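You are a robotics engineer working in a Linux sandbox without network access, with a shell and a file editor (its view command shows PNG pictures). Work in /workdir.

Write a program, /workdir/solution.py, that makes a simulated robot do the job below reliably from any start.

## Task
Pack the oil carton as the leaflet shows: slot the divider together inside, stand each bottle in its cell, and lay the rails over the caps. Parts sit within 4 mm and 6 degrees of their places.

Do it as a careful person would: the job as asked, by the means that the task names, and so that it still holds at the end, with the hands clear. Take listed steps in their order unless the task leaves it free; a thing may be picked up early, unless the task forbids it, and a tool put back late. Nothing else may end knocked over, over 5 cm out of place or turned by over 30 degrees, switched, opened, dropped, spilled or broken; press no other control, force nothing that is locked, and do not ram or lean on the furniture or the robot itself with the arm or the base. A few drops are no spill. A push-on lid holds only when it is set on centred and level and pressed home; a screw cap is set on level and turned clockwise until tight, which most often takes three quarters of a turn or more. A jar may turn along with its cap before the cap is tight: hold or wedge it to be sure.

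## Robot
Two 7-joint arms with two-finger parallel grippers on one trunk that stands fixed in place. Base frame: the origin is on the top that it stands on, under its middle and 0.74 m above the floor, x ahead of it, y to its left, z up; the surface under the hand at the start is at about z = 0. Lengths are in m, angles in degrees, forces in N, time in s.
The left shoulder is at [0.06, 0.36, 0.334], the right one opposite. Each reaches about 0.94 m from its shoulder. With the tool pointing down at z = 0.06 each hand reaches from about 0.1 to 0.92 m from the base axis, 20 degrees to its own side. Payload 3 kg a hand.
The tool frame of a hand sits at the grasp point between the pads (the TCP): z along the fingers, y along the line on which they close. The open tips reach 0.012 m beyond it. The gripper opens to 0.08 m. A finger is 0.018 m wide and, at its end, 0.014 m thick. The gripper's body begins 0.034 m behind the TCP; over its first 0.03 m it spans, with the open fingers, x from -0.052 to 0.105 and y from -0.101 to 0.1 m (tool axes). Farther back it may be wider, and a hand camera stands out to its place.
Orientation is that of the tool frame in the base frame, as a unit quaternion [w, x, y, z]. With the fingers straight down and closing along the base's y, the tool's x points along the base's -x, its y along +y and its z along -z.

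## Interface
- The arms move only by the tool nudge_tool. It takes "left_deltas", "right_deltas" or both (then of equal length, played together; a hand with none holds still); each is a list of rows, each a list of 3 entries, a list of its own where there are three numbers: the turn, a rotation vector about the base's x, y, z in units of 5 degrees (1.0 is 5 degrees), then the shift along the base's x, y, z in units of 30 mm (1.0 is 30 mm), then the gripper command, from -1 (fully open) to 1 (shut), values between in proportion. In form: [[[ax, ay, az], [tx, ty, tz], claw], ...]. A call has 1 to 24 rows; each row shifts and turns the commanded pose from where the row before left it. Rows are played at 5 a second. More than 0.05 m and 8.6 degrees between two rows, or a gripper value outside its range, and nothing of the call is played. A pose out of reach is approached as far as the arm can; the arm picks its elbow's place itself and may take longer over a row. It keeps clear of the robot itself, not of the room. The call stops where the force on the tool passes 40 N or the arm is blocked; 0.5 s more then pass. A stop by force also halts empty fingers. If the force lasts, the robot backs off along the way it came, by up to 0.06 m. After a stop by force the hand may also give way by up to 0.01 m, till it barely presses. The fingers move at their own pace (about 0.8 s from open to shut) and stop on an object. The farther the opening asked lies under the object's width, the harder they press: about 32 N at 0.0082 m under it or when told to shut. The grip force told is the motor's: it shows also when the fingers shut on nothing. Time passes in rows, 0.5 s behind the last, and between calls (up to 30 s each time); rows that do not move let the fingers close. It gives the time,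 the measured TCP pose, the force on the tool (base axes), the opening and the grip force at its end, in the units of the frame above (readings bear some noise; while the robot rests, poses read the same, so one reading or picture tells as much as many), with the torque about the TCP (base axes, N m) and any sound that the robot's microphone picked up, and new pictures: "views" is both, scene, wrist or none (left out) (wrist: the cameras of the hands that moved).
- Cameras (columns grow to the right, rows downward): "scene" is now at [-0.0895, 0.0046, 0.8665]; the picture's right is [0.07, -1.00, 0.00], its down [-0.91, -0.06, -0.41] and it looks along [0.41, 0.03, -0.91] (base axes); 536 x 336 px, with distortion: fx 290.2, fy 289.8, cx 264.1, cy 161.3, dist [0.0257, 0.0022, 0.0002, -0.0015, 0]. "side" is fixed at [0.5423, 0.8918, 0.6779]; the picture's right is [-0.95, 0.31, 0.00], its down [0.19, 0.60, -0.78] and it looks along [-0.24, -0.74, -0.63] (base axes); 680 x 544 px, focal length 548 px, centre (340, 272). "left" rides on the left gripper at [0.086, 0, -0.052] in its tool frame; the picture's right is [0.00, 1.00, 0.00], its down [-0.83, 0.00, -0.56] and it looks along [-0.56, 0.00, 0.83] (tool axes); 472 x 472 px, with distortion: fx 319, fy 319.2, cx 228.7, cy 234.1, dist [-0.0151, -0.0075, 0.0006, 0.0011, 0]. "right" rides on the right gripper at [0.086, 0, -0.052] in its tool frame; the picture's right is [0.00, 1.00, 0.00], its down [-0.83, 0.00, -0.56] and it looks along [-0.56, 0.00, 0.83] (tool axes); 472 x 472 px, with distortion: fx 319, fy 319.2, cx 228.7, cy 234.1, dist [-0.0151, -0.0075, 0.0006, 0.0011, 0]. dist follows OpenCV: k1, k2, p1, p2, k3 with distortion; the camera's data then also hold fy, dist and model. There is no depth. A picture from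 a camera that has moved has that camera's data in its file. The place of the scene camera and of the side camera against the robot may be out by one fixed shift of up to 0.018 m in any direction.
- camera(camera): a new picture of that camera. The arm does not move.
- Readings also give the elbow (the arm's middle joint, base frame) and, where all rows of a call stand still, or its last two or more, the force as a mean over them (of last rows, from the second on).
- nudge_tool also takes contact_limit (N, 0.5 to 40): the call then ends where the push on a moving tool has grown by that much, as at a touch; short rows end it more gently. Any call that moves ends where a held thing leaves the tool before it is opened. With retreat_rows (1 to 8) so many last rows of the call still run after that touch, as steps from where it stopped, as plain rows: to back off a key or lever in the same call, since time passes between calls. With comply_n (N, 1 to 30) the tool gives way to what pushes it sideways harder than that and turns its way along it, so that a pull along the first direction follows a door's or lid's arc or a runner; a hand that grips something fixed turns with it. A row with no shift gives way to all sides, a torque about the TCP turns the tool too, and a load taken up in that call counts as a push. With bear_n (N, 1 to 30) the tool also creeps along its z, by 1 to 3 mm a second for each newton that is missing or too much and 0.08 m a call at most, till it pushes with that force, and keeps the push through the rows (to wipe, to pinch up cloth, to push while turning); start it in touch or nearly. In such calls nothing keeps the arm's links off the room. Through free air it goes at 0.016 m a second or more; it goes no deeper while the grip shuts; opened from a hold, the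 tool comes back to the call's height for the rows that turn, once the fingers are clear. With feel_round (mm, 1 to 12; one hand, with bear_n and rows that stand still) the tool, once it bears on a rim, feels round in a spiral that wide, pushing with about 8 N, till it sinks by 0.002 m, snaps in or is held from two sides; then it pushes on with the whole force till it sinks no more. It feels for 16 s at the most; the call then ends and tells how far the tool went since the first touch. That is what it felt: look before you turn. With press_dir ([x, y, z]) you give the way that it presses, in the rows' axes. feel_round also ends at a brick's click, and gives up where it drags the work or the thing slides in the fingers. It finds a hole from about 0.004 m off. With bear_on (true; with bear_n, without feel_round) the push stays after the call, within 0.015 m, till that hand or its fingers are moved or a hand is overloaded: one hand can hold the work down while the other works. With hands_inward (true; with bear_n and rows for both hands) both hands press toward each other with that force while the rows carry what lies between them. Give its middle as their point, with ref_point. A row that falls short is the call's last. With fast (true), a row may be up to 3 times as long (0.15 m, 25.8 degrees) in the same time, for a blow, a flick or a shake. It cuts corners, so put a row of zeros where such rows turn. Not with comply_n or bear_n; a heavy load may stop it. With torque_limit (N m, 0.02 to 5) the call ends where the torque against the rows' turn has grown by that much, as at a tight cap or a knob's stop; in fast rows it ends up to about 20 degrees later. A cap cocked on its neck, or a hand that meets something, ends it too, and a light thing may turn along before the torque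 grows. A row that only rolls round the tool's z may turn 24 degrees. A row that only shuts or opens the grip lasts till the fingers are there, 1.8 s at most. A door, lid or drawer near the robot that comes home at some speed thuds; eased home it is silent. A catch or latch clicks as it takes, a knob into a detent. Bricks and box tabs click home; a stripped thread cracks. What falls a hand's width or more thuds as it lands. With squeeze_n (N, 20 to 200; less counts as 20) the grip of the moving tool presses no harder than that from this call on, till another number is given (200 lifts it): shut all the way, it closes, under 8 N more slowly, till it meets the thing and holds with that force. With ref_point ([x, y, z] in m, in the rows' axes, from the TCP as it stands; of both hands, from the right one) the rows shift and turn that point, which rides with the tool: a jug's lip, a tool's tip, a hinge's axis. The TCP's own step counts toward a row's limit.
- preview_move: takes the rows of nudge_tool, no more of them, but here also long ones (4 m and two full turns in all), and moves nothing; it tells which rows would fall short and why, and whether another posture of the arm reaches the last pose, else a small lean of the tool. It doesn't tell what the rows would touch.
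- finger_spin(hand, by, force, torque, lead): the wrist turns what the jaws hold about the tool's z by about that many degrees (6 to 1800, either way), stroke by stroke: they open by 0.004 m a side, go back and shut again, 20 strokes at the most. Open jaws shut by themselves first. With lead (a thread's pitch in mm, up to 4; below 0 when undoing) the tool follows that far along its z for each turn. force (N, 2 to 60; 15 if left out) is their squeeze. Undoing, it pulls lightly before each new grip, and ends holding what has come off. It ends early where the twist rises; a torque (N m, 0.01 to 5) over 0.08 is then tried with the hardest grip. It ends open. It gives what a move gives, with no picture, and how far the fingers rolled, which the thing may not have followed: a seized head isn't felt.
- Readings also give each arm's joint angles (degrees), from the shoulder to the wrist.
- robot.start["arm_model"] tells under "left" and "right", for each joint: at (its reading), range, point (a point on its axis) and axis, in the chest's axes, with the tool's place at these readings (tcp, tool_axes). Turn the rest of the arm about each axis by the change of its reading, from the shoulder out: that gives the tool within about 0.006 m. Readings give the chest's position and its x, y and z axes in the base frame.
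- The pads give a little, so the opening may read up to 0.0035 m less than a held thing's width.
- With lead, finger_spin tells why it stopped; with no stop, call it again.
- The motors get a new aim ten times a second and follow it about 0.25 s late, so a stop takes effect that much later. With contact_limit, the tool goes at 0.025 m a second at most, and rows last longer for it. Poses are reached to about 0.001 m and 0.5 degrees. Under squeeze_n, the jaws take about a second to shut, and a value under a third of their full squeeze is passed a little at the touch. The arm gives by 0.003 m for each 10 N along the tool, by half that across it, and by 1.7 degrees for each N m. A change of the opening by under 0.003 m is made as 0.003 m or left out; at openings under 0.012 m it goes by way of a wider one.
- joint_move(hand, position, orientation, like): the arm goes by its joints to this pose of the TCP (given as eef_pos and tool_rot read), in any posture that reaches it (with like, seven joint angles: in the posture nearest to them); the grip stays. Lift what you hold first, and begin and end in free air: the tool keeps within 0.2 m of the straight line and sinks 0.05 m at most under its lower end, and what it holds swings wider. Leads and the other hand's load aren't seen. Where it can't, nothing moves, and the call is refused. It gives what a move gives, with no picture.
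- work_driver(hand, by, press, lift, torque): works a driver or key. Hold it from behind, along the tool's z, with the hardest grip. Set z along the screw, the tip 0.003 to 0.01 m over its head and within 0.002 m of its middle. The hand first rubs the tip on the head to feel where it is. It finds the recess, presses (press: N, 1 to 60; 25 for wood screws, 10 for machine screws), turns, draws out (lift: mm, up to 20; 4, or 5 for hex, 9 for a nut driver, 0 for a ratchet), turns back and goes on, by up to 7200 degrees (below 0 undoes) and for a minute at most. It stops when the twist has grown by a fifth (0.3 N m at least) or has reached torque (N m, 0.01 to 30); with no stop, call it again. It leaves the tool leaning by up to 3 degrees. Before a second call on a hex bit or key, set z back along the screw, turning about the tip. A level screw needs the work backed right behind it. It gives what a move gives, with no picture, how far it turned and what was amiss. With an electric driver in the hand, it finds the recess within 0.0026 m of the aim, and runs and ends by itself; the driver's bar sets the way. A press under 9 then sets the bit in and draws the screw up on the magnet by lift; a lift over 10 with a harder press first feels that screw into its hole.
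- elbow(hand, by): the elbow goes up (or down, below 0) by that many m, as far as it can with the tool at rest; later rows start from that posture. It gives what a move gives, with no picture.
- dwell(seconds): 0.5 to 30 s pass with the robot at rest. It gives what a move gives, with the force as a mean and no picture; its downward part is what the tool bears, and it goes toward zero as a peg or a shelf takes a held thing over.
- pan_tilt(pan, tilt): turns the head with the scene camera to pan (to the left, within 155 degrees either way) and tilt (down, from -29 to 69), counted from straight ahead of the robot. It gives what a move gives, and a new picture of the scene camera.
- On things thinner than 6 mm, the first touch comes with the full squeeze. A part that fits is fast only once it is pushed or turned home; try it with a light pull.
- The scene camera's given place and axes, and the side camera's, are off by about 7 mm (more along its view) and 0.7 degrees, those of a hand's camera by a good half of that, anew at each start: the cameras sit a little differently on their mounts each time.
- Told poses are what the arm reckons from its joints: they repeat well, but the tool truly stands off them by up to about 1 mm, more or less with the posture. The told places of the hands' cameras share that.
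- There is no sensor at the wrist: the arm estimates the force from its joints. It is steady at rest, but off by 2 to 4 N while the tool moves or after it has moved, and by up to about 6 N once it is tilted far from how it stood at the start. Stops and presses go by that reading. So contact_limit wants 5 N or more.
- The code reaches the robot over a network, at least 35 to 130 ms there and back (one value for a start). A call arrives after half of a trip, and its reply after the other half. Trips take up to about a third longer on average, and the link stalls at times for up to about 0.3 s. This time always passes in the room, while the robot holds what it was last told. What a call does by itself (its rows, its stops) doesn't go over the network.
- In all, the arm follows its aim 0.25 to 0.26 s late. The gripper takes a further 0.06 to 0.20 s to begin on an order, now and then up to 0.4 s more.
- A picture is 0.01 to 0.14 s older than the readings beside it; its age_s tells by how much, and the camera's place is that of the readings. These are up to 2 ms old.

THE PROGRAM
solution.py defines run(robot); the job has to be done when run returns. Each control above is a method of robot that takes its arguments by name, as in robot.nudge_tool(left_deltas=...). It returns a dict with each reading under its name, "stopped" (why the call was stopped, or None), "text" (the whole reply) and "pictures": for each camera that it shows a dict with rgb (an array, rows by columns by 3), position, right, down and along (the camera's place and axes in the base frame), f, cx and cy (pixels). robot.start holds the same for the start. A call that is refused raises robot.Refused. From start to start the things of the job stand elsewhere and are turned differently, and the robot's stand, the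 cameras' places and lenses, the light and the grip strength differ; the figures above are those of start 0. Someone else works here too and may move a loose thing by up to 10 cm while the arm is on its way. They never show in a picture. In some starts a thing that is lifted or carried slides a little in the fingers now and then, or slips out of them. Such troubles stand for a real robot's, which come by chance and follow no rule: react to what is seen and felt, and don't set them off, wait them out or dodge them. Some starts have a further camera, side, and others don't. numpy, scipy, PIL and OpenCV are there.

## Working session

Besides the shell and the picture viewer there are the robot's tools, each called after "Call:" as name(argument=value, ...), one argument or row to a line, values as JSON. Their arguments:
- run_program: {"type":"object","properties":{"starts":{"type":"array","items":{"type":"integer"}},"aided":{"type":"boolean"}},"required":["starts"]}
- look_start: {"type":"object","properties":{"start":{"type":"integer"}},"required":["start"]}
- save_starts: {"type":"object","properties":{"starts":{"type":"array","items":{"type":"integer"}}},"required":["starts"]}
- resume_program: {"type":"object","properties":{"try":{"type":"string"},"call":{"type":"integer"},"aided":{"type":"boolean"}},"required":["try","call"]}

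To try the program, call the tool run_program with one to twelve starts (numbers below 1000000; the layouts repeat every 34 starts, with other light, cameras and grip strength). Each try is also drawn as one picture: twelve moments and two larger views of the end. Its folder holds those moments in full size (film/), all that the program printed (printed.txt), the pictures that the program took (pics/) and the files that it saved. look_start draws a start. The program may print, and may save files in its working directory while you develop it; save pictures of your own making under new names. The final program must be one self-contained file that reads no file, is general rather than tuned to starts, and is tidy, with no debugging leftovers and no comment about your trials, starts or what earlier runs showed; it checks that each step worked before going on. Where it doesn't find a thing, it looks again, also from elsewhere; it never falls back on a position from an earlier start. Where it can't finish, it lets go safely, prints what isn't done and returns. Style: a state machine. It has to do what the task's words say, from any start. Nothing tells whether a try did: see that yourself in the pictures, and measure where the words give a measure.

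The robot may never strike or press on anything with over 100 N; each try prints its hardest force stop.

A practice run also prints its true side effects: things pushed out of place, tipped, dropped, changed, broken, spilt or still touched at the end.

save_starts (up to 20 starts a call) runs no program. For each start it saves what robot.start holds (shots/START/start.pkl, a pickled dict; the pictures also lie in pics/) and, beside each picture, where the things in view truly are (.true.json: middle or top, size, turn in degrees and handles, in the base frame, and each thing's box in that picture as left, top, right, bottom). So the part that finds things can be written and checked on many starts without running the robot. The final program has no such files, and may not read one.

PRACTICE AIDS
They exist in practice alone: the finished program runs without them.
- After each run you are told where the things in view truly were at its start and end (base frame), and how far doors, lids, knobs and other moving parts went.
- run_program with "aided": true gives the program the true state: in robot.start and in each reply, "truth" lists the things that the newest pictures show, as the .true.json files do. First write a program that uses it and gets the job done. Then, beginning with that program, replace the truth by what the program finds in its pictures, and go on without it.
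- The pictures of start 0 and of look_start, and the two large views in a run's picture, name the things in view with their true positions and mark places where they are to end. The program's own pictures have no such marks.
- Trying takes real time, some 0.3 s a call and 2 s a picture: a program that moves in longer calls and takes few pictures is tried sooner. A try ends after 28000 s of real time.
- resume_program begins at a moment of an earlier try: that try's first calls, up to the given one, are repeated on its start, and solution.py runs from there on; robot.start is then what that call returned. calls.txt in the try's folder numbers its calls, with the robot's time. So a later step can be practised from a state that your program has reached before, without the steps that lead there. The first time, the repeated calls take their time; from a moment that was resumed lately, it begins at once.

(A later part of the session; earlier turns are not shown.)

```bash
cd /workdir && cat src/c_find.py
```

```text
# ---------------------------------------------------------------- finding the parts

# How far a part may shift (x, y, z) and turn (about x, y, z) from where it is expected.
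STANDING = (0.01, 0.01, 0, 0, 0, 0)
LYING = (0.02, 0.02, 0, 0, 0, 8)
PERCHED = (0.005, 0.005, 0.004, 3, 4, 3)
SLID = (0.003, 0.0004, 0.003, 0.3, 5, 0.4)
SWUNG = (0, 0.0004, 0, 0.3, 5, 0.4)

# How far, in pixels, edges are sought in the rounds of a fit.
NEAR = (4, 2, 2)
FAR = (14, 8, 4, 2, 2)


def ring(radius, z, count=24):
    angles = np.linspace(0, 2 * np.pi, count, endpoint=False)
    return np.stack([radius * np.cos(angles), radius * np.sin(angles), np.full(count, z)], -1)


def box_corners(size):
    return lattice((-size[0] / 2, size[0] / 2), (-size[1] / 2, size[1] / 2), (0, size[2]))


def bottle_hull():
    return np.vstack([ring(BOTTLE_RADIUS, 0), ring(BOTTLE_RADIUS, BOTTLE_SHOULDER), ring(CAP_RADIUS, BOTTLE_HEIGHT)])


def arc(radius, z, angles):
    """Points and tangents on a level circle, in the order of the angles."""
    c, s = np.cos(angles), np.sin(angles)
    way = np.sign(angles[-1] - angles[0])
    return np.stack([radius * c, radius * s, z + 0 * c], -1), way * np.stack([-s, c, 0 * c], -1)


def joined(*curves):
    return tuple(np.vstack(part) for part in zip(*curves))


def cap_outline(eye):
    """Silhouette of the cap of a bottle that stands at the origin, seen from the point eye."""
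    graze = np.arccos(min(1.0, CAP_RADIUS / np.hypot(*eye[:2])))
    facing = np.arctan2(eye[1], eye[0])
    angles = np.linspace(-np.pi, np.pi, 40, endpoint=False)
    top, bottom = BOTTLE_HEIGHT - 0.0006, BOTTLE_HEIGHT - CAP_HEIGHT + 0.0003
    rims = arc(CAP_RADIUS - 0.0003, np.where(np.abs(angles) < graze, bottom, top), facing + angles)
    if graze < 1.2:
        return rims
    left, right = (CAP_RADIUS * np.array([np.cos(facing + a), np.sin(facing + a)]) for a in (-graze, graze))
    return joined(rims, segments([((*left, top), (*left, bottom)), ((*right, bottom), (*right, top))], 0.003, 0.003))


def body_outlines(view, tint, eye, pixels):
    """The near side of a bottle's body: the edges of its white label or, from steeply above, its shoulder."""
    facing = np.arctan2(eye[1], eye[0]) + np.linspace(-0.9, 0.9, 16)
    out = np.hypot(*eye[:2])
    if out > 1.8 * BOTTLE_RADIUS:
        yield Outline(view, view.whiteness, *joined(arc(BOTTLE_RADIUS, LABEL[0], facing), arc(BOTTLE_RADIUS, LABEL[1], facing[::-1])), pixels)
    else:
        yield Outline(view, tint, *arc(BOTTLE_RADIUS, BOTTLE_SHOULDER * (out < 1.1 * BOTTLE_RADIUS), facing), pixels, 0.015)


def rail_outline(width):
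    corners = np.array([(1, 1, 2), (-1, 1, 2), (-1, -1, 2), (1, -1, 2)]) * (RAIL[0], width, RAIL[2]) / 2
    lines = list(zip(corners, np.roll(corners, -1, 0)))
    return joined(segments(lines[0::2], 0.006, 0.004), segments(lines[1::2], 0.002, 0.004))


def fit_part(views, kind, frame, spread, radii, held=False):
    """Fits the frame of a bottle or a rail. A held one shifts and turns in the tool's axes, and a held rail gives a little."""
    pivot = views[0].tool if held else frame
    local = inverse(pivot) @ frame
    loose = np.flatnonzero(spread)
    tints = [view.tint("card" if kind == "rail" else kind) for view in views]

    def frame_at(x):
        move = np.zeros(6)
        move[loose] = x
        return pivot @ pose(move[:3], turn(move[3:])) @ local

    def outlines(x):
        for view, tint in zip(views, tints):
            def pixels(at, points, view=view):
                return view.project(apply(frame_at(at), points))
            eye = apply(inverse(frame_at(x)), view.camera[:3, 3])
            if kind == "rail":
                yield Outline(view, tint, *rail_outline(view.opening + PAD_GIVE if held else RAIL[1]), pixels, 0.025, tolerance=2.3)
            else:
                yield Outline(view, tint, *cap_outline(eye), pixels, 0.025)
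                if held:
                    yield from body_outlines(view, tint, eye, pixels)

    fit = fit_outlines(outlines, np.zeros(len(loose)), np.array(spread)[loose], radii)
    return replace(fit, x=frame_at(fit.x))


def fit_bottle(view, colour, frame):
    """Frame and score of a bottle that stands near the given frame."""
    fit = max((fit_part([view], colour, frame, STANDING, radii) for radii in (NEAR, FAR)), key=lambda fit: fit.support)
    return fit.x, fit.support


def fit_rail(view, frame, spread):
    """Frame and score of a rail that lies near the given frame or some way off along it. Its whole top must show card."""
    top, card = lattice(np.linspace(-0.093, 0.093, 32), (-0.008, 0.008), (RAIL[2],)), view.tint("card")

    def scored(along, radii):
        fit = fit_part([view], "rail", frame @ pose((along, 0, 0)), spread, radii)
        points = apply(fit.x, top)
        tints = sample(card, view.project(points))[view.sees(points)]
        bare = np.mean(np.abs(tints - np.median(tints)) > 0.5 * np.median(tints)) if len(tints) > 12 else 1
        return fit.x, fit.support - 3 * bare - 0.1 * (along != 0)

    found = [scored(0, NEAR), scored(0, FAR)]
    if max(score for _, score in found) < 0.9:
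        found += [scored(side * along, FAR) for along in np.arange(0.008, 0.09, 0.008) for side in (-1, 1)]
    return max(found, key=lambda item: item[1])


def fit_held(view, kind, in_hand, spread):
    """Fits, in the tool frame, a held bottle or rail that may have slid and turned between the pads."""
    def fit_from(depth, pitch, radii):
        start = view.tool @ pose((0, 0, depth), turn([0, pitch, 0])) @ in_hand
        return fit_part([view], kind, start, spread, radii, held=True)

    fits = [fit_from(0, 0, (3, 2, 2)), fit_from(0, 0, FAR)]
    if max(fit.support for fit in fits) < 0.85:
        fits += [fit_from(*start, (10, 5, 3, 2)) for start in lattice((0, 0.006), range(-24, 25, 6))]
    best = max(fits, key=lambda fit: fit.support * fit.seen + 0.05 * (fit is fits[0]))
    return inverse(view.tool) @ best.x, best.support


def find_bottles(views, plan, z=0.0):
    """Upright bottles that stand at height z, as (colour, frame), the surest first."""
    radius = np.hypot(*plan.kernel(0.017))
    disc, rim = radius < 0.0095, (radius > 0.0125) & (radius < 0.016)
    found = []
    for colour in COLOURS:
        total, count = np.zeros((2,) + plan.x.shape)
        for view in views:
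            top, shown = plan.lay(view, view.tint(colour), z + BOTTLE_HEIGHT)
            shoulder, _ = plan.lay(view, view.tint(colour), z + BOTTLE_SHOULDER + 0.005)
            score = np.minimum(plan.mean(top, disc) - 0.5 * np.maximum(plan.mean(top, rim), 0), 5 * plan.mean(shoulder, disc))
            shown = plan.mean(shown, radius < 0.013) > 0.99
            total, count = total + score * shown, count + shown
        score = total / np.maximum(count, 1)
        for at in plan.peaks(score, 0.4, 0.03, 6):
            place = np.array([plan.x[at], plan.y[at]])
            seeing = [view for view in views if view.sees(np.r_[place, z + BOTTLE_HEIGHT])] or views
            fits = [fit_part([view], colour, pose((*place, z)), STANDING, NEAR) for view in seeing]
            frames = [fit.x for fit in fits if fit.support > 0.6]
            if len(frames) >= len(fits) / 2:
                found.append((score[at] + len(frames) / len(fits), colour, np.mean(frames, axis=0)))
    return [item[1:] for item in sorted(found, key=lambda item: -item[0])]


def best_turned(plan, yaws, score_at, floor, apart, most):
    """Spots at which a template scores best, over the given yaws."""
    best, best_yaw = np.full(plan.x.shape, -np.inf), np.zeros(plan.x.shape)
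    for yaw in yaws:
        score = score_at(yaw)
        best_yaw[score > best] = yaw
        best = np.maximum(best, score)
    return [(np.array([plan.x[at], plan.y[at], best_yaw[at]]), best[at]) for at in plan.peaks(best, floor, apart, most)]


def blend(plan, views, feature, z):
    """Mean of a feature over the views at height z, and where any of them shows the grid."""
    laid = [plan.lay(view, feature(view), z) for view in views]
    count = sum(shown.astype(np.float32) for _, shown in laid)
    return sum(values * shown for values, shown in laid) / np.maximum(count, 1), count > 0


def inside(u, v, length, width):
    return (np.abs(u) < length / 2) & (np.abs(v) < width / 2)


def find_carton(views, plan):
    """The best fit of the carton's outline among the large brown or dark patches."""
    spots = []
    for feature in (View.brown, View.solid):
        patches, shown = blend(plan, views, feature, CARTON[2] * 0.8)
        patches = np.where(shown, patches, 0.5)

        def score_at(yaw):
            u, v = plan.kernel(0.16, yaw)
            body = inside(u, v, *CARTON[:2])
            return plan.mean(patches, body) - plan.mean(patches, inside(u, v, *CARTON[:2] + 0.04) & ~body)

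        spots += [spot for spot, _ in best_turned(plan, range(0, 180, 5), score_at, 0.25, 0.03, 4)]
    fits = []
    for spot in spots:
        seeing = [view for view in views if view.sees(apply(spot_pose(spot), box_corners(CARTON))).mean() > 0.45]
        if seeing:
            fit = fit_carton(seeing, spot, (24, 16, 10, 6, 3), (0.03, 0.03, 10))
            fit.support = np.mean([fit_carton([view], fit.x).support for view in seeing])
            fits.append(fit)
    return max(fits, key=lambda fit: fit.support, default=None)


def cleared(view, image, hulls):
    """The image with nothing left where the convex bodies show."""
    mask = np.ones_like(image)
    for hull in hulls:
        view.hide(hull, mask)
    return image * mask


def find_rails(views, plan, known):
    """Frames of rails that lie on the table, away from the known things' hulls, the surest first."""
    card, shown = blend(plan, views, lambda v: cleared(v, np.clip(v.tint("card") / 0.6, 0, 1) * v.brown(), known), RAIL[2])
    card = np.where(shown, card, 0.5)

    def score_at(yaw):
        u, v = plan.kernel(0.115, yaw)
        top = inside(u, v, *RAIL[:2] - 0.003)
        halo = inside(u, v, *RAIL[:2] + 0.03) & ~inside(u, v, *RAIL[:2] + 0.008)
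        return plan.mean(card, top) - plan.mean(card, halo)

    found = []
    for spot, score in best_turned(plan, range(0, 180, 3), score_at, 0.5, 0.04, 12):
        seeing = [view for view in views if view.sees(apply(spot_pose(spot), box_corners(RAIL))).mean() > 0.45]
        if seeing and not any(inside(*apply(inverse(frame), (*spot[:2], 0))[:2], *RAIL[:2] + 0.01) for frame in found):
            fit = fit_part(seeing, "rail", spot_pose(spot), LYING, (10, 6, 3, 2))
            if score + fit.support > 1.35:
                found.append(fit.x)
    return found


def find_rack(views, plan, known):
    """Rough spot of the rack: brown strips beside grey ones, away from the known things' hulls."""
    brown, _ = blend(plan, views, lambda view: cleared(view, view.brown(), known), 0.04)
    solid, _ = blend(plan, views, lambda view: cleared(view, view.solid(), known), 0.04)

    def score_at(yaw):
        u, v = plan.kernel(0.17, yaw)
        long, short = inside(u, v - 0.052, 0.205, 0.05), inside(u, v + 0.03, 0.144, 0.1)
        halo = inside(u, v, 0.25, 0.21) & ~inside(u, v - 0.052, 0.215, 0.07) & ~inside(u, v, 0.16, 0.18)
        return np.minimum(plan.mean(brown, long), plan.mean(solid, short)) - plan.mean(solid, halo)

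    found = best_turned(plan, range(-180, 180, 6), score_at, 0.4, 0.1, 1)
    return found[0][0] if found else None


def flute_scores(view, kind, frames, reach, masked=True):
    """How well the flutes on a strip's top edge match the picture.

    The flutes are a wave with a crest at the strip's middle. Rows of the result belong to
    the frames, columns to lengthwise shifts of up to reach.
    """
    n, r = round(STRIP_LENGTH[kind] / 2 / FLUTE_STEP), round(reach / FLUTE_STEP)
    period = round(FLUTE_PITCH[kind] / FLUTE_STEP) | 1
    x = np.arange(-n - r - period, n + r + period + 1) * FLUTE_STEP
    crests = frames[:, :3] @ (*FLUTE_CREST, STRIP_HEIGHT, 1)
    pixels = view.project(crests[:, None] + x[:, None] * frames[:, None, :3, 0])
    light = sample(view.log_light, pixels)
    seen = np.float32(cv2.blur(sample(view.free if masked else np.ones_like(view.free), pixels), (period, 1)) > 0.99)
    ripple = cv2.blur(light - cv2.blur(light, (period, 1)), (3, 1)) * seen
    ripple /= np.sqrt(cv2.blur(ripple ** 2, (period, 1)) + 0.08 ** 2)
    x = np.arange(-n, n + 1) * FLUTE_STEP
    fluted = np.float32([np.abs(x[:, None] - TOP_SLOTS[kind]).min(1, initial=1) > 0.005])
    wave = fluted * np.float32(np.cos(2 * np.pi * x / FLUTE_PITCH[kind]))
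    score = 2 * cv2.filter2D(ripple, -1, wave) - 0.4 * cv2.filter2D(seen, -1, fluted)
    return score[:, n + period:-n - period] / fluted.sum()


def moved_frames(frame, moves):
    """The strip's frame after moves (lengthwise, sideways, up, pitch, yaw) about the middle of its top edge."""
    steps = np.tile(np.eye(4), (len(moves), 1, 1))
    steps[:, :3, :3] = turn(np.c_[np.zeros(len(moves)), moves[:, 3:]])
    steps[:, :3, 3] = moves[:, :3] + STRIP_HEIGHT * (UP - steps[:, :3, 2])
    return frame @ steps


def fit_strip(view, kind, frame, reach, masked=True):
    """The strip's frame within reach (lengthwise, sideways, up, pitch, yaw) of the given one, and its score."""
    steps = np.array([0.0007, 0.001, 0.8, 0.5])
    counts = np.ceil(np.array(reach[1:]) / steps)
    move = np.zeros(4)
    for _ in range(5):
        moves = move + lattice(*(np.arange(-c, c + 1) for c in counts)) * steps
        frames = moved_frames(frame, np.insert(moves, 0, 0, axis=1))
        scores = flute_scores(view, kind, frames, reach[0], masked)
        rows, best = np.arange(len(moves)), scores[:, 1:-1].argmax(1) + 1
        shift, rise = summit(*(scores[rows, best + k] for k in (-1, 0, 1)))
        i = (scores[rows, best] + rise).argmax()
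        move, counts, steps = moves[i], np.minimum(counts, 2), steps / 2
    return frames[i] @ pose(((best[i] + shift[i] - scores.shape[1] // 2) * FLUTE_STEP, 0, 0)), scores[i, best[i]] + rise[i]


def track_strip(reference, start, view, kind, guess):
    """A held strip's frame in the tool, and the match, by comparing its top edge with how it showed at start."""
    x = np.arange(-STRIP_LENGTH[kind] / 2 - 0.001, STRIP_LENGTH[kind] / 2 + 0.001, FLUTE_STEP)
    edge = np.stack(np.broadcast_arrays(x, np.array([[-0.0008], [0.0], [0.0008]]), STRIP_HEIGHT), -1)

    def ripples(seen_by, frames):
        pixels = seen_by.project(edge.reshape(-1, 3) @ frames[:, :3, :3].swapaxes(1, 2) + frames[:, None, :3, 3],
                                 camera_mount(seen_by.eye.error)).reshape(-1, len(x), 2)
        light = sample(seen_by.log_light, pixels)
        seen = cv2.blur(sample(np.ones_like(seen_by.log_light), pixels), (15, 1)) > 0.99
        return ((light - cv2.blur(light, (15, 1))) * seen).reshape(len(frames), -1), seen.reshape(len(frames), -1)

    template, known = ripples(reference, start[None])
    kept = known.reshape(3, -1).any(0)
    x, edge, template = x[kept], edge[:, kept], template.reshape(3, -1)[:, kept].ravel()
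    steps, counts, move = np.array([0.0012, 0.0015, 1.5]), (10, 6, 8), np.zeros(3)
    for _ in range(7):
        moves = move + lattice(*(np.arange(-c, c + 1) for c in counts)) * steps
        frames = moved_frames(guess, np.insert(moves, (1, 3), 0, axis=1))
        values, seen = ripples(view, frames)
        match = values @ template / np.sqrt((values ** 2).sum(1) * ((seen + 0.2 * ~seen) @ template ** 2) + 1e-9)
        move, steps, counts = moves[match.argmax()], steps / 2, (2, 3, 3)
    return frames[match.argmax()], match.max()


def summit(before, peak, after):
    """Place and extra height of the top of the parabola through three values."""
    slope = (after - before) / 2
    place = np.clip(-slope / np.minimum(before - 2 * peak + after, -1e-9), -1, 1)
    return place, slope * place / 2


def rack_frame(spot, index):
    return spot_pose(spot, RACK_TOP - STRIP_HEIGHT) @ pose((0, (index - 2) * RACK_PITCH, 0))


def fit_rack(view, spot, indices, reach=0.04, turn_reach=14):
    """The rack's spot from the strips that stand in it, and how clearly they show."""
    step = 0.0007
    r, pitch = round(reach / step), round(RACK_PITCH / step)
    best = (-np.inf, spot)
    for yaw in spot[2] + np.arange(-turn_reach, turn_reach + 0.1, 0.7):
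        total = 0
        for kind in {RACK_ORDER[i] for i in indices}:
            rows = [(i - 2) * pitch for i in indices if RACK_ORDER[i] == kind]
            frames = np.tile(rack_frame((*spot[:2], yaw), 2), (max(rows) - min(rows) + 2 * r + 1, 1, 1))
            frames[:, :3, 3] += np.arange(min(rows) - r, max(rows) + r + 1)[:, None] * step * frames[0, :3, 1]
            scores = flute_scores(view, kind, frames, reach)
            total = total + sum(scores[row - min(rows):][:2 * r + 1] for row in rows) / len(indices)
        j, i = np.unravel_index(total.argmax(), total.shape)
        if total[j, i] > best[0]:
            centre = apply(spot_pose((*spot[:2], yaw)), ((i - total.shape[1] // 2) * FLUTE_STEP, (j - r) * step, 0))
            best = (total[j, i], np.r_[centre[:2], yaw])
    return best[1], best[0]


def leaflet_frame(spot):
    """Frame at the middle of the leaflet's foot: x up its face, z out of it."""
    return spot_pose(spot, LEAFLET_FOOT) @ pose(axes=turn([0, -LEAFLET_LEAN, 0]))


def find_leaflet(views):
    """Fit of the spot of the leaflet's foot: roughly by its three by three brown drawings, then by its outline."""
    plan = Plan((0.40, -0.45), (0.62, 0.45), 0.008)
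    feet = np.stack([plan.x, plan.y, 0 * plan.x], -1)[..., None, :]
    browns = [cv2.blur(view.brown(), (15, 15)) for view in views]
    rows, columns = (0.047, 0.132, 0.215), (-0.135, 0, 0.135)
    gaps = list(itertools.product(rows, (-0.2, -0.068, 0.068, 0.2))) + list(itertools.product((0.002, 0.095), columns))

    def brownness(yaw, places):
        points = feet + apply(leaflet_frame((0, 0, yaw)), [(u, y, 0) for u, y in places])
        total = count = 0
        for view, brown in zip(views, browns):
            pixels = view.project(points)
            shown = sample(view.free, pixels)
            total, count = total + (sample(brown, pixels) * shown).sum(-1), count + shown.sum(-1)
        return total / (count + 2)

    def score_at(yaw):
        return brownness(yaw, itertools.product(rows, columns)) - brownness(yaw, gaps)

    corners = np.array([(1, 0.5, 0), (0, 0.5, 0), (0, -0.5, 0), (1, -0.5, 0)]) * (*LEAFLET, 0)
    edges = segments(list(zip(corners, np.roll(corners, -1, 0))), 0.012, 0.01)
    outlines = [Outline(view, view.tint("paper"), *edges, lambda at, points, v=view: v.project(apply(leaflet_frame(at), points)),
                        0.015, tolerance=2.5) for view in views]
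    fits = [fit_outlines(lambda _: outlines, spot, (0.03, 0.03, 6), (14, 8, 4, 3, 2))
            for spot, _ in best_turned(plan, range(-20, 21, 4), score_at, -1, 0.06, 4)]
    return max(fits, key=lambda fit: fit.support)


def find_wall(views, leaflet):
    """How far ahead the wall stands, from the shadow line along its foot on both sides of the leaflet."""
    plan = Plan((0.62, -0.7), (0.80, 0.7), 0.002)
    total = count = 0
    for view in views:
        light, shown = plan.lay(view, view.log_light, 0)
        shown = shown[:, 4:] & shown[:, :-4] & (np.abs(plan.y[:, 4:] - leaflet[1]) > 0.3)
        total, count = total + (np.clip(light[:, 4:] - light[:, :-4], -0.2, 0.2) * shown).sum(0), count + shown.sum(0)
    rise = total / (count + 50)
    return plan.x[0, rise.argmax()] if rise.max() > 0.05 else NEAREST_WALL
```

```bash
cd /workdir && cat src/d_arm.py src/e_plan.py
```

```text
# ---------------------------------------------------------------- the arms

class Chain:
    """Kinematics of one arm, for many postures at once."""

    EASY = np.array([0, 0, 0, 120, 0, 70, -45.0])
    STIFFNESS = np.array([0.3, 0.3, 1.0, 0.0, 0.5, 0.2, 0.02]) / 60 ** 2

    def __init__(self, start, hand):
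        model = start["arm_model"][hand]
        chest = pose(start["chest position"], np.array(start["chest axes"]).T)
        self.at = np.array(model["at"])
        self.low, self.high = np.array(model["range"]).T
        self.points = apply(chest, model["point"])
        self.axes = unit(np.array(model["axis"])) @ chest[:3, :3].T
        self.tool = chest @ pose(model["tcp"], Rotation.from_matrix(np.array(model["tool_axes"]).T).as_matrix())
        self.shoulder = self.points[0]
        self.cross = np.cross(np.eye(3), self.axes[:, None])

    def forward(self, joints):
        """Tool poses, and a point on and the direction of every joint's axis."""
        angles = np.radians(np.atleast_2d(joints) - self.at)[..., None, None]
        turns = np.eye(3) + np.sin(angles) * self.cross + (1 - np.cos(angles)) * (self.cross @ self.cross)
        link = np.tile(np.eye(4), (len(turns), 1, 1))
        points, axes = np.zeros((2, len(turns), 7, 3))
        for i in range(7):
            points[:, i] = link[:, :3, :3] @ self.points[i] + link[:, :3, 3]
            axes[:, i] = link[:, :3, :3] @ self.axes[i]
            link[:, :3, :3] = link[:, :3, :3] @ turns[:, i]
            link[:, :3, 3] = points[:, i] - link[:, :3, :3] @ self.points[i]
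        return link @ self.tool, points, axes

    def overrun(self, joints, margin):
        return np.maximum(0, joints - self.high + margin) - np.maximum(0, self.low + margin - joints)

    def strain(self, joints):
        """Cost of a posture: far from the easy one, or near the joints' limits."""
        return (self.STIFFNESS * (joints - self.EASY) ** 2 + (self.overrun(joints, 15) / 10) ** 2).sum(-1)

    def solve(self, goals, seed=None, swing=0.0):
        """Postures for the goal poses, and whether they reach them. swing leans the elbow sideways."""
        wanted = self.EASY + (0, 0, swing, 0, 0, 0, 0)
        if seed is None:
            seed = np.tile(wanted, (len(goals), 1))
            wrist = goals[:, :3, 3] - 0.21 * goals[:, :3, 2] - self.shoulder
            bearing = -np.degrees(np.arctan2(wrist[:, 1], wrist[:, 0]))
            yaw = np.degrees(np.arctan2(-goals[:, 0, 1], goals[:, 1, 1]))
            seed[:, 0], seed[:, 6] = bearing - swing, wrap(yaw + bearing - wanted[6]) + wanted[6]
        joints, miss = np.array(seed, float), np.zeros(len(goals))
        busy = np.arange(len(goals))
        for _ in range(40):
            q = joints[busy]
            tools, points, axes = self.forward(q)
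            twist = Rotation.from_matrix(goals[busy, :3, :3] @ tools[:, :3, :3].swapaxes(1, 2)).as_rotvec()
            error = np.c_[goals[busy, :3, 3] - tools[:, :3, 3], 0.3 * twist]
            slopes = np.radians(np.concatenate([np.cross(axes, tools[:, None, :3, 3] - points), 0.3 * axes], 2))
            over = self.overrun(q, 12)
            weights = self.STIFFNESS + 0.02 * (over != 0) + 3e-4
            pull = 1e6 * slopes @ error[..., None] - (self.STIFFNESS * (q - wanted) + 0.02 * over)[..., None]
            step = np.linalg.solve(1e6 * slopes @ slopes.swapaxes(1, 2) + weights[..., None] * np.eye(7), pull)[..., 0]
            size = np.abs(step).max(1)
            joints[busy] += step * np.minimum(1, 15 / np.maximum(size, 1e-9))[:, None]
            miss[busy] = np.linalg.norm(error, axis=1)
            busy = busy[size > 0.1]
            if not len(busy):
                break
        return joints, (miss < 0.002) & ~self.overrun(joints, 2).any(1)

    def balls(self, joints):
        """Tool poses, and balls (centres, radii) that cover the shoulder and the links."""
        tools, points, axes = self.forward(joints)
        shoulder, elbow, wrist = points[:, 1], points[:, 3], points[:, 4]
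        forearm = wrist + axes[:, 4] * ((elbow - wrist) * axes[:, 4]).sum(1, keepdims=True)
        balls = [(shoulder + k * axes[:, 1], 0.068) for k in (-0.06, 0.06)]
        balls += [(shoulder + k * (points[:, 2] - shoulder), 0.065) for k in (0.3, 0.55, 0.8)]
        balls += [(elbow + k * axes[:, 3], 0.068) for k in (-0.045, 0.045)]
        balls += [(forearm + k * (wrist - forearm), 0.063) for k in (0.2, 0.4, 0.6, 0.8)]
        balls += [(wrist + k * axes[:, 5], 0.06) for k in (-0.06, 0.0, 0.06)]
        balls += [(tools[:, :3, 3] - k * tools[:, :3, 2], 0.05) for k in (0.15, 0.2, 0.25)]
        return tools, np.stack([centre for centre, _ in balls], 1), np.array([radius for _, radius in balls])


class Arm:
    """One arm with its gripper and camera."""

    def __init__(self, robot, name):
        self.robot, self.name = robot, name
        self.side = 1 if name == "left" else -1
        self.chain = Chain(robot.start, name)
        self.eye = Eye()
        self.camera_offsets = []
        self.barred, self.bumps = [], []
        self.parked = self.chain.solve(tool_pose((0.27, self.side * 0.64, 0.42), self.side * 20)[None])[0][0]
        self.claw = -1.0
        self.load = None
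        self.read(robot.start)

    def read(self, reply):
        w, x, y, z = reply[f"{self.name}_tool_rot"]
        self.tool = pose(reply[f"{self.name}_eef_pos"], Rotation.from_quat([x, y, z, w]).as_matrix())
        self.joints = np.array(reply[f"{self.name}_joint angles"])
        self.opening = reply[f"{self.name}_opening"]
        self.stopped = reply.get("stopped")

    def is_at(self, goal, within=0.004):
        return (np.linalg.norm(goal[:3, 3] - self.tool[:3, 3]) < within
                and np.linalg.norm(turn_vector(goal[:3, :3] @ self.tool[:3, :3].T)) < 2)

    def lost_load(self):
        return self.load is not None and not self.load.fits(self.opening)

    def load_hulls(self):
        return [] if self.load is None else [apply(self.tool, self.load.points())]

    def play(self, rows, **options):
        for first in range(0, len(rows), 24):
            self.read(self.robot.nudge_tool(**{f"{self.name}_deltas": rows[first:first + 24]}, **options))
            if self.stopped:
                break

    def rows(self, goals, step):
        rows = []
        for start, goal in zip((self.tool,) + goals, goals):
            shift, twist = goal[:3, 3] - start[:3, 3], turn_vector(goal[:3, :3] @ start[:3, :3].T)
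            count = int(max(np.linalg.norm(shift) / step, np.linalg.norm(twist) / 6)) + 1
            rows += [[(twist / count / 5).tolist(), (shift / count / 0.03).tolist(), self.claw]] * count
        return rows

    def can_slide(self, goal):
        """Tells whether the arm can go straight to the goal; if not, its present posture is barred."""
        reply = self.robot.preview_move(**{f"{self.name}_deltas": self.rows((goal,), 0.02)})
        if reply.get(f"{self.name} hand would fall short"):
            self.barred.append(self.joints)
            return False
        return True

    def slide(self, *goals, step=0.025, opening=None, **options):
        """Moves along straight lines through the goal poses; tells whether the last was reached."""
        if opening is not None:
            self.claw = 1 - 2 * opening / FULL_OPENING
        self.play(self.rows(goals, step), **options)
        return not self.stopped and self.is_at(goals[-1])

    def rise_to(self, z, opening=None):
        return self.slide(shifted(self.tool, max(0.0, z - self.tool[2, 3]) * UP), opening=opening)

    def grip(self, opening, **options):
        self.claw = 1 - 2 * opening / FULL_OPENING
        self.play([[[0.0] * 3, [0.0] * 3, self.claw]] * 2, **options)

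    def swing(self, joints):
        """Goes by the joints to a posture; tells whether its pose was reached."""
        goal = self.chain.forward(joints)[0][0]
        x, y, z, w = Rotation.from_matrix(goal[:3, :3]).as_quat().tolist()
        try:
            self.read(self.robot.joint_move(hand=self.name, position=goal[:3, 3].tolist(),
                                            orientation=[w, x, y, z], like=joints.tolist()))
        except self.robot.Refused:
            self.barred.append(joints)
            return False
        return self.is_at(goal, 0.008)

    def look(self):
        return logged(self, self._look())  #D
    def _look(self):  #D
        """A new picture. The camera's told pose is a second reading of the tool's; the two are averaged."""
        picture = self.robot.camera(camera=self.name)["pictures"][self.name]
        axes = Rotation.from_matrix(np.c_[picture["right"], picture["down"], picture["along"]]).as_matrix()
        told = pose(picture["position"], axes) @ inverse(camera_mount(np.zeros(6)))
        self.camera_offsets.append(told[:3, 3] - self.tool[:3, 3])
        shift = self.camera_offsets[-1] - np.mean(self.camera_offsets, axis=0)
        twist = turn_vector(told[:3, :3] @ self.tool[:3, :3].T)
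        self.tool = pose(self.tool[:3, 3] + shift / 2, turn(twist / 2) @ self.tool[:3, :3])
        return View(picture, self.eye, self.tool, self.opening)


# ---------------------------------------------------------------- keeping clear

@dataclass
class Block:
    """A box about the origin of a frame, or a cylinder round its z if rounded."""
    frame: np.ndarray
    size: tuple
    rounded: bool = False
    margin: float = 0.003

    def distance(self, points):
        x, y, z = np.abs(apply(inverse(self.frame), points)).T
        half = np.array(self.size) / 2
        gaps = np.stack([np.hypot(x, y) - half[0], z - half[2]] if self.rounded else [x - half[0], y - half[1], z - half[2]])
        return np.linalg.norm(np.maximum(gaps, 0), axis=0) + np.minimum(gaps.max(0), 0) - self.margin

    def bounds(self):
        reach = np.abs(self.frame[:3, :3]) @ self.size / 2
        return self.frame[:3, 3] - reach, self.frame[:3, 3] + reach


def standing(frame, size, at=(0, 0, 0), **options):
    """A block that stands on the point at of a frame."""
    return Block(frame @ pose(np.add(at, (0, 0, size[2] / 2))), size, **options)


def hand_points(opening):
    """Points on the gripper's body, camera and fingers, in the tool frame."""
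    across = np.linspace(-0.1, 0.1, 15)
    return np.vstack([lattice((-0.021, 0, 0.021), across, (-0.034,)),
                      lattice((-0.023,), across, (-0.047, -0.06)),
                      lattice((-0.026, 0.026), across[::2], (-0.073, -0.105)),
                      lattice((-0.031, -0.042), (-0.018, -0.006, 0.006, 0.018), (-0.044,)),
                      lattice((-0.053,), (-0.018, -0.006, 0.006, 0.018), (-0.044, -0.056, -0.069, -0.082)),
                      lattice((0.04, 0.055, 0.07, 0.085, 0.1), (-0.019, 0, 0.019), (-0.044,)),
                      lattice((0.113,), (-0.019, 0, 0.019), (-0.06, -0.08)),
                      *(hull for side in (-1, 1) for hull in finger_hulls(opening, side))])


FIXED_BLOCKS = [
    Block(pose((0.3, 0, -0.05)), (1.4, 2.4, 0.1), margin=-0.004),
    Block(pose((0.3, -0.96, 0.5)), (1.4, 0.2, 1.2)),
    Block(pose((-0.42, 0, 0.5)), (0.2, 2.4, 1.2)),
    standing(pose(), (0.1, 0.1, 0.05), rounded=True, margin=0.008),
    standing(pose((-0.018, 0, 0)), (0.165, 0.058, 0.083), margin=0.004),
    standing(pose((0, 0, 0.08), turn([0, -6.5, 0])), (0.036, 0.036, 0.85), rounded=True, margin=0.02),
] + [block for y in (-0.36, 0.36) for block in (
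    standing(pose((0.06, y, 0)), (0.135, 0.135, 0.3), rounded=True, margin=0.012),
    standing(pose((0.02, y, 0)), (0.23, 0.19, 0.025), margin=0.005),
    standing(pose((0.02, y, 0)), (0.22, 0.15, 0.1), margin=0.005))]

ROOMY = 0.03


def is_like(joints, posture):
    return (np.abs(joints - posture) < (8, 8, 8, 8, 12, 12, 25)).all(1)


class Space:
    """Tells how much room one arm has among the blocks and beside the other arm."""

    def __init__(self, arm, other_chain, other_joints, blocks):
        self.arm, self.blocks = arm, FIXED_BLOCKS + blocks
        tools, centres, radii = other_chain.balls(other_joints)
        hand = apply(tools[0], [(0, -0.06, -0.06), (0, 0.06, -0.06), (0.07, 0, -0.06), (0, 0, -0.02)])
        self.other = np.vstack([centres[0], hand]), np.r_[radii, [0.06] * len(hand)] + 0.035

    def room(self, joints, carried):
        """Smallest gap in each posture, up to ROOMY, with the given points fixed to the tool."""
        tools, centres, radii = self.arm.chain.balls(joints)
        hand = carried @ tools[:, :3, :3].swapaxes(1, 2) + tools[:, None, :3, 3]
        points = np.concatenate([hand, centres[:, 5:]], 1)
        sizes = np.r_[np.zeros(len(carried)), radii[5:]]
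        low, high = points - sizes[:, None] - 0.05, points + sizes[:, None] + 0.05
        lowest, highest = low.min(1), high.max(1)
        gaps = np.full(points.shape[:2], ROOMY)
        for block in self.blocks:
            first, last = block.bounds()
            rows = np.flatnonzero(((lowest < last) & (highest > first)).all(1))
            i, j = np.nonzero(((low[rows] < last) & (high[rows] > first)).all(2))
            gaps[rows[i], j] = np.minimum(gaps[rows[i], j], block.distance(points[rows[i], j]) - sizes[j])
        gaps = gaps.min(1)
        for centre, radius in zip(*self.other):
            rows = np.flatnonzero(((lowest < centre + radius) & (highest > centre - radius)).all(1))
            gaps[rows] = np.minimum(gaps[rows], (np.linalg.norm(points[rows] - centre, axis=2) - sizes).min(1) - radius)
        outer = np.r_[:len(carried), len(carried) + 6:len(sizes)]
        for k in (0, 1):
            own = np.linalg.norm(points[:, outer] - centres[:, k, None], axis=2) - sizes[outer] - radii[k]
            gaps = np.minimum(gaps, own.min(1))
        return gaps

    def is_clear(self, points):
        return all(block.distance(points.reshape(-1, 3)).min() > 0 for block in self.blocks)

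    def cost(self, joints, carried):
        """Cost of postures; infinite where they would touch something or are like one that went wrong."""
        room = self.room(joints, carried)
        for posture in self.arm.barred + self.arm.bumps:
            room[is_like(joints, posture)] = 0
        return np.where(room > 0, self.arm.chain.strain(joints) + 3 * np.exp(-np.maximum(room, 0) / 0.005), np.inf)

    def rate(self, stops, carried, swings=(0.0,)):
        """Costs of going through rows of poses, and the postures at the last of them."""
        best, postures = np.full(len(stops[0]), np.inf), np.zeros((len(stops[0]), 7))
        for swing in swings:
            total, joints = np.zeros(len(best)), None
            for goals, points in zip(stops, carried):
                alive = np.flatnonzero(np.isfinite(total))
                if not len(alive):
                    break
                solved, reached = self.arm.chain.solve(goals[alive], None if joints is None else joints[alive], swing)
                joints = np.zeros_like(postures)
                joints[alive] = solved
                total[alive[~reached]] = np.inf
                if reached.any():
                    total[alive[reached]] += self.cost(solved[reached], points)
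            better = total < best
            best[better], postures[better] = total[better], joints[better]
        return best, postures

    def stations(self, goal, carried):
        """Postures with plenty of room, above and beside the present one, the goal and the middle between them."""
        seeds = np.repeat(np.linspace(self.arm.joints, goal, 3), 18, axis=0)
        tools = self.arm.chain.forward(seeds)[0]
        out = tools[:, :2, 3] - self.arm.chain.shoulder[:2]
        easy = self.arm.chain.shoulder[:2] + unit(out) * np.clip(np.linalg.norm(out, axis=1, keepdims=True), 0.36, 0.55)
        easy[:, 0] = np.clip(easy[:, 0], 0.2, 0.48)
        tools[:, :2, 3] += np.tile([(0, 0), (0.12, 0), (-0.12, 0), (0, 0.12), (0, -0.12), (0, 0)], (9, 1))
        tools[5::6, :2, 3] = easy[5::6]
        tools[:, 2, 3] = np.maximum(tools[:, 2, 3] + 0.02, np.tile(np.repeat((0.0, 0.29, 0.39), 6), 3))
        joints, reached = self.arm.chain.solve(tools, seeds)
        return joints[reached & np.isfinite(self.cost(joints, carried)) & (self.room(joints, carried) > 0.012)]

    def leg_room(self, start, goal, carried):
        """Room along the straight way in joint space, less where joint_move would not take that way."""
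        joints = np.linspace(start, goal, int(np.abs(goal - start).max() / 2.5) + 3)
        places = self.arm.chain.forward(joints)[0][:, :3, 3]
        way = unit(places[-1] - places[0])
        stray = np.linalg.norm(np.cross(places - places[0], way), axis=1).max()
        sink = places[[0, -1], 2].min() - places[:, 2].min()
        room = self.room(joints, carried)
        for posture in self.arm.bumps:
            room[is_like(joints, posture)] = 0
        steps = np.arange(len(joints))
        allowed = np.minimum(0.008, np.minimum(room[0] + 0.001 * (steps - 2), room[-1] + 0.001 * (steps[::-1] - 2)))
        return min((room - allowed).min(), 0.18 - stray, 0.04 - sink)

    def route(self, goal, carried):
        """Postures to go through to the goal, or None where no way is clear."""
        if self.leg_room(self.arm.joints, goal, carried) >= 0:
            return [goal]
        nodes = np.vstack([self.arm.joints, goal, self.stations(goal, carried)])
        lengths = np.abs(nodes[:, None] - nodes).max(-1) + 25
        clear = set()
        for _ in range(250):
            distances, before = dijkstra(lengths, indices=1, return_predecessors=True)
            if np.isinf(distances[0]):
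                break
            way = [0]
            while way[-1] != 1:
                way.append(before[way[-1]])
            for leg in zip(way, way[1:]):
                if leg not in clear and self.leg_room(*nodes[list(leg)], carried) < 0:
                    lengths[leg] = lengths[leg[::-1]] = np.inf
                    break
                clear.add(leg)
            else:
                return list(nodes[way[1:]])
        return None
```

```bash
cd /workdir && cat src/f_scene.py
```

```text
# ---------------------------------------------------------------- what is known of the table

@dataclass(eq=False)
class Slot:
    """A place in the carton, given in the carton's frame."""
    kind: str
    frame: np.ndarray
    filled: bool = False
    tries: int = 0


@dataclass(eq=False)
class Part:
    """A part that is not packed yet. Its frame lies under its middle, x along its length.

    slot is given for a part that sits badly in that slot.
    """
    kind: str
    frame: np.ndarray
    rack_index: int = None
    slot: Slot = None
    failures: int = 0
    set_aside: bool = False


def leaflet_slots():
    """The places of all parts, in the leaflet's order."""
    def slot(kind, x, y, z=CARTON_FLOOR, yaw=0):
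        return Slot(kind, spot_pose((x * CELL_PITCH, y * CELL_PITCH, yaw), z))
    rail_z = CARTON_FLOOR + BOTTLE_HEIGHT + RAIL_WALL - RAIL[2]
    return ([slot("long", 0, y) for y in (-0.5, 0.5)]
            + [slot("short", x, 0, yaw=90) for x in (0, -1, 1)]
            + [slot("blue", x, y) for x in (-1.5, 1.5) for y in (-1, 1)]
            + [slot("green", x, y) for x in (-0.5, 0.5) for y in (-1, 1)]
            + [slot("orange", x, 0) for x in (-1.5, -0.5, 0.5, 1.5)]
            + [slot("rail", 0, y, rail_z) for y in (0, -1, 1)])


def part_size(kind):
    if kind in COLOURS:
        return np.array([2 * BOTTLE_RADIUS, 2 * BOTTLE_RADIUS, BOTTLE_HEIGHT])
    return RAIL if kind == "rail" else np.array([STRIP_LENGTH[kind], STRIP_THICKNESS, STRIP_HEIGHT])


def part_blocks(kind, frame):
    if kind in COLOURS:
        return [standing(frame, (2 * radius, 2 * radius, height), rounded=True, margin=0.004)
                for radius, height in ((BOTTLE_RADIUS, BOTTLE_SHOULDER + 0.007), (CAP_RADIUS, BOTTLE_HEIGHT))]
    return [standing(frame, part_size(kind), margin=0.002)]


def part_points(kind):
    if kind in COLOURS:
        return bottle_hull()[::2]
    length, width, height = part_size(kind)
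    return lattice(np.linspace(-length / 2, length / 2, 9), (-width / 2, width / 2), (0, height))


def part_hull(kind, frame):
    return apply(frame, part_points(kind))


class Scene:
    def __init__(self):
        self.carton = self.rack = self.leaflet = None
        self.wall = NEAREST_WALL
        self.racked = list(range(len(RACK_ORDER)))
        self.loose = []
        self.slots = leaflet_slots()

    def frame_of(self, slot):
        return spot_pose(self.carton) @ slot.frame

    def move_carton(self, spot):
        """Takes the carton's new spot; it looks the same after half a turn, so its ends are kept."""
        yaw = spot[2] if self.carton is None else self.carton[2] + wrap(spot[2] - self.carton[2], 180)
        self.carton = np.r_[spot[:2], yaw]

    def carton_hull(self):
        return apply(spot_pose(self.carton), box_corners(CARTON))

    def in_carton(self, frame):
        return (np.abs((inverse(spot_pose(self.carton)) @ frame)[:2, 3]) < CARTON[:2] / 2).all()

    def cell_at(self, frame):
        """The bottle's slot in which the frame lies, or None."""
        return next((slot for slot in self.slots if slot.kind in COLOURS
                     and np.linalg.norm((self.frame_of(slot) - frame)[:2, 3]) < 0.012), None)

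    def next_slot(self):
        return next((slot for slot in self.slots if not slot.filled), None)

    def misses(self, kind):
        """Tells whether fewer parts of the kind are known than their empty slots need."""
        return sum(part.kind == kind for part in self.loose) < sum(slot.kind == kind and not slot.filled for slot in self.slots)

    def packed(self, kinds):
        return [slot for slot in self.slots if slot.filled and slot.kind in kinds]

    def top_layer(self):
        """The packed rails, and the packed bottles that have no rail over them."""
        rails = self.packed(("rail",))
        bare = [slot for slot in self.packed(COLOURS) if all(rail.frame[1, 3] != slot.frame[1, 3] for rail in rails)]
        return [Part(slot.kind, self.frame_of(slot), slot=slot) for slot in rails + bare]

    def packed_hulls(self):
        """Hulls of the packed parts that stand out over the carton's rim."""
        cap = np.vstack([ring(CAP_RADIUS, BOTTLE_HEIGHT), ring(CAP_RADIUS, CARTON[2] - CARTON_FLOOR)])
        return ([apply(self.frame_of(slot), cap) for slot in self.packed(COLOURS)]
                + [part_hull("rail", self.frame_of(slot)) for slot in self.packed(("rail",))])

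    def take(self, part):
        self.loose.remove(part)
        self.racked = [i for i in self.racked if i != part.rack_index]

    def leave(self, part):
        self.loose.append(part)
        if part.rack_index is not None:
            self.racked.append(part.rack_index)

    def blocks(self, without=None):
        blocks = [standing(pose((self.wall + 0.1, 0, 0)), (0.2, 2.4, 1.2), margin=0.015)]
        if self.leaflet is None:
            blocks += [standing(pose((0.35, 0, 0)), (0.7, 1.8, 0.1)), standing(pose((0.66, 0, 0)), (0.2, 1.8, 0.27))]
        else:
            blocks += [standing(leaflet_frame(self.leaflet), (LEAFLET[0], width, depth), (LEAFLET[0] / 2, 0, -depth), margin=0.007)
                       for width, depth in ((LEAFLET[1], 0.01), (LEAFLET[1] - 0.06, 0.12))]
        if self.carton is not None:
            frame, (length, width, height) = spot_pose(self.carton), CARTON
            for side in (-1, 1):
                blocks += [standing(frame, (0.012, width, height), (side * (length / 2 - 0.006), 0, 0)),
                           standing(frame, (length, 0.012, height), (0, side * (width / 2 - 0.006), 0))]
        if self.rack is not None:
            blocks.append(standing(spot_pose(self.rack), RACK))
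        for part in self.loose:
            if part is not without:
                blocks += part_blocks(part.kind, part.frame)
        for slot in self.slots:
            if slot.filled:
                blocks += part_blocks(slot.kind, self.frame_of(slot))
        return blocks

    def free_frames(self, part):
        """Frames on the table at which the part would lie well clear of everything, the roomiest first."""
        blocks = FIXED_BLOCKS[1:] + self.blocks(part) + [standing(spot_pose(self.carton), CARTON)]
        yaws = (0,) if part.kind in COLOURS else range(0, 180, 30)
        leftmost = max([NARROWEST_TABLE - 0.1, self.carton[1], self.rack[1]] + [other.frame[1, 3] for other in self.loose])
        frames = np.array([spot_pose(spot) for spot in lattice(np.arange(0.2, 0.56, 0.025), np.arange(-0.6, leftmost, 0.025), yaws)])
        points = part_points(part.kind)[::2] @ frames[:, :3, :3].swapaxes(1, 2) + frames[:, None, :3, 3]
        gaps = np.min([block.distance(points.reshape(-1, 3)).reshape(len(frames), -1).min(1) for block in blocks], axis=0)
        return [frames[i] for i in np.argsort(-gaps) if gaps[i] > 0.025]


# ---------------------------------------------------------------- choosing grips

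@dataclass
class Hold:
    """A pose of the tool in a part's frame. The penalty is added to the cost when the part is to go into the carton."""
    frame: np.ndarray
    cost: float
    penalty: float = 0.0


@dataclass
class Handling:
    """How one kind of part is handled."""
    holds: list
    turns: tuple        # yaws under which the part looks the same
    drops: tuple        # heights over its seat at which it may be let go
    hover: float        # height of its foot while it is carried
    opening: float      # opening to take it
    release: float      # opening to let it go
    width: tuple        # range of the opening while it is held
    engaged: float      # height over its seat under which it finds its own way down
    squeeze: float = 200


def handling(kind):
    if kind in COLOURS:
        tilts = ((10, 0), (0, 0.1), (20, 0.6), (30, 2), (-12, 2), (45, 5), (60, 7), (-25, 5), (-40, 7))
        holds = [Hold(tool_pose((0, 0, 0.087), 0, tilt), cost) for tilt, cost in tilts]
        return Handling(holds, tuple(range(0, 360, 15)), (0.0008,), 0.118, 0.042, 0.031, (0.015, 0.025), 0.02)
    if kind == "rail":
        tilts = ((10, 0), (0, 0.3), (20, 0.8), (28, 1.8), (34, 3), (-12, 3), (45, 7))
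        places = ((0.015, 0), (0.0, 1), (0.035, 2), (0.055, 8), (0.075, 10), (-0.02, 10), (-0.05, 12), (-0.075, 14))
        holds = [Hold(tool_pose((-along, 0, RAIL[2] - 0.0008), 0, tilt), cost + 40 * abs(along - 0.015), penalty)
                 for tilt, cost in tilts for along, penalty in places]
        return Handling(holds, (0, 180), (0.0008,), 0.16, 0.042, 0.039, (0.026, 0.034), 0.005, 20)
    tilts = ((15, 0), (8, 0.6), (0, 1.2), (24, 1.5), (33, 3))
    holds = [Hold(tool_pose((0, 0, STRIP_HEIGHT - depth), 0, tilt), cost + extra)
             for tilt, cost in tilts for depth, extra in ((0.003, 0), (0.0, 0.4))]
    return Handling(holds, (0, 180), (0.001, 0.005, 0.01), 0.118, 0.022, 0.014, (0.0008, 0.005), 0.03)


@dataclass
class Option:
    """A way to stand over a part or a place: the part's frame, the hold, and the posture after the shift lift."""
    cost: float
    frame: np.ndarray
    hold: int
    joints: np.ndarray
    drop: float
    lift: np.ndarray


@dataclass
class Move:
    """One part's way to a slot of the carton or, without a slot, to a free frame on the table."""
    cost: float
    arm: Arm
    part: Part
    pick: Option
    goal: np.ndarray
    slot: Slot = None
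    place: Option = None
    attempts: int = 0
    tried: list = field(default_factory=list)


SWINGS = ((0.0,), (-45.0, 45.0), (-80.0, 80.0))
EFFORTS = [(swings, 0.0) for swings in SWINGS] + [((0.0, -45.0, 45.0), 0.17)]
EASY_COST = 8.0
HARD_COST = 12.0
STANDOFF = 0.035 * UP


def options(space, kind, frame, holds, opening, drops=(0.0,), swings=(0.0,), slant=0.0):
    """All ways in which the arm can take or leave a part at the frame, the cheapest first.

    With a slant, the hand hovers that far back along its fingers instead of straight over the part.
    """
    how = handling(kind)
    combos = list(itertools.product(range(len(holds)), how.turns, drops))
    frames = [frame @ spot_pose((0, 0, yaw)) for _, yaw, _ in combos]
    low = np.array([shifted(f, drop * UP) @ holds[i] for f, (i, _, drop) in zip(frames, combos)])
    lifts = np.c_[-slant * low[:, :2, 2], [how.hover - frame[2, 3] - drop for _, _, drop in combos]]
    ways = np.linspace(STANDOFF, lifts, 3) if slant else [lifts]
    stops = [low] + [np.array([shifted(tool, by) for tool, by in zip(low, way)]) for way in ways]
    costs, joints = space.rate(stops, [hand_points(opening)] * len(ways) + [hand_points(FULL_OPENING)], swings)
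    found = [Option(cost + 80 * drop, f, i, q, drop, lift)
             for cost, f, (i, _, drop), q, lift in zip(costs, frames, combos, joints, lifts)
             if np.isfinite(cost) and (not slant or space.is_clear(part_hull(kind, f) + np.linspace(STANDOFF, lift, 8)[:, None]))]
    return sorted(found, key=lambda option: option.cost)


def travel(start, goal):
    return np.abs(np.subtract(goal, start)).max(-1) / 100


def cheapest(moves):
    return min((move for move in moves if move is not None), key=lambda move: move.cost, default=None)


class Planner:
    """Chooses the part, the arm, the grip and the posture for each move."""

    def __init__(self, arms, scene):
        self.arms, self.scene = arms, scene

    def space(self, arm, without=None):
        """The arm's room while the other arm is parked."""
        other = self.arms[arm is self.arms[0]]
        return Space(arm, other.chain, other.parked, self.scene.blocks(without))

    def moves(self, arm, part, goals, swings=(0.0,), slant=0.0):
        """The arm's ways of taking the part to the goals, which are frames with a cost of their own."""
        how = handling(part.kind)
        holds, space = [hold.frame for hold in how.holds], self.space(arm, part)
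        picks = options(space, part.kind, part.frame, holds, how.opening, swings=swings, slant=slant)[:60]
        used = sorted({pick.hold for pick in picks})
        for goal, extra in goals if picks else ():
            places = options(space, part.kind, goal, [holds[i] for i in used], how.release, how.drops, swings)
            for pick in picks:
                rest = [place.cost + travel(pick.joints, place.joints) for place in places if used[place.hold] == pick.hold]
                if rest:
                    hold = how.holds[pick.hold]
                    cost = pick.cost + min(rest) + 0.7 * travel(arm.joints, pick.joints) + 2 * part.failures
                    yield Move(cost + extra + hold.cost + hold.penalty * self.scene.in_carton(goal), arm, part, pick, goal)

    def best_move(self, parts, goals):
        """The cheapest move of one of the parts to one of the goals, or None."""
        best = None
        for effort in EFFORTS if goals else ():
            best = cheapest([best] + [move for arm in self.arms for part in parts for move in self.moves(arm, part, goals, *effort)])
            if best is not None and best.cost < EASY_COST + goals[0][1]:
                break
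        return best

    def spare_goals(self, part, away_from=()):
        """Free frames, each with the cost of taking the part from there to a slot of its kind; the cheapest first."""
        slot = next(slot for slot in self.scene.slots if slot.kind == part.kind and not slot.filled)
        tried, goals = [], []
        for frame in self.scene.free_frames(part):
            out = [np.linalg.norm(frame[:2, 3] - arm.chain.shoulder[:2]) for arm in self.arms]
            crowded = any(np.linalg.norm(frame[:2, 3] - other[:2, 3]) < 0.22 for other in away_from)
            known = any((np.abs(wrap(pose_spot(frame) - spot, 180)) < (0.11, 0.11, 50)).all() for spot in tried)
            if 0.33 < min(out) < 0.55 and not crowded and not known:
                tried.append(pose_spot(frame))
                move = cheapest(move for arm in self.arms for move in
                                self.moves(arm, Part(part.kind, frame), [(self.scene.frame_of(slot), 0)]))
                if move is not None:
                    goals.append((frame, move.cost))
                if len(tried) == 24:
                    break
        return sorted(goals, key=lambda goal: goal[1])[:12]

    def plan(self, slot, parts):
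        """The next move towards filling the slot with one of the parts. What would get hemmed in is taken first."""
        urgent = [part for part in self.scene.loose if slot.kind in COLOURS and self.gets_hemmed_in(part)]
        for part in sorted(urgent, key=lambda part: part in parts):
            move = self.fetch(slot, [part]) if part in parts else self.best_move([part], self.spare_goals(part))
            move = move or self.clear_around([part])
            if move is not None:
                return move
        return self.fetch(slot, parts) or self.clear_around(parts)

    def fetch(self, slot, parts):
        """The move that takes one of the parts straight to the slot or, if that is hard, to a handier place first."""
        move = self.best_move(parts, [(self.scene.frame_of(slot), 0)])
        if move is not None:
            move.slot = slot
        movable = [part for part in parts if part.kind not in STRIP_LENGTH and (move is None or not part.set_aside)]
        if movable and (move is None or move.cost > HARD_COST):
            move = cheapest([move, self.best_move(movable, self.spare_goals(movable[0]))])
        return move

    def gets_hemmed_in(self, part):
        """Tells whether the part stands so near the carton that it could hardly be taken once that is full."""
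        full = copy.copy(self.scene)
        if part.slot is not None or part.set_aside or np.linalg.norm(part.frame[:2, 3] - full.carton[:2]) > 0.25:
            return False
        full.loose, full.slots = [], [replace(slot, filled=True) for slot in full.slots]
        how, later = handling(part.kind), Planner(self.arms, full)
        holds = [hold.frame for hold in how.holds]
        picks = (pick for swings in SWINGS for arm in self.arms
                 for pick in options(later.space(arm), part.kind, part.frame, holds, how.opening, swings=swings))
        return not any(pick.cost < HARD_COST for pick in picks)

    def clear_around(self, parts):
        """A move that takes the nearest loose neighbour of the parts out of their way, or None."""
        def distance(other):
            return min(np.linalg.norm(other.frame[:2, 3] - part.frame[:2, 3]) for part in parts)

        frames = [part.frame for part in parts] + [spot_pose(self.scene.carton)]
        for other in sorted(self.scene.loose, key=distance):
            if 0 < distance(other) < 0.25 and other.kind not in STRIP_LENGTH and other.slot is None and not other.set_aside:
                move = self.best_move([other], self.spare_goals(other, frames))
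                if move is not None:
                    return move
        return None
```

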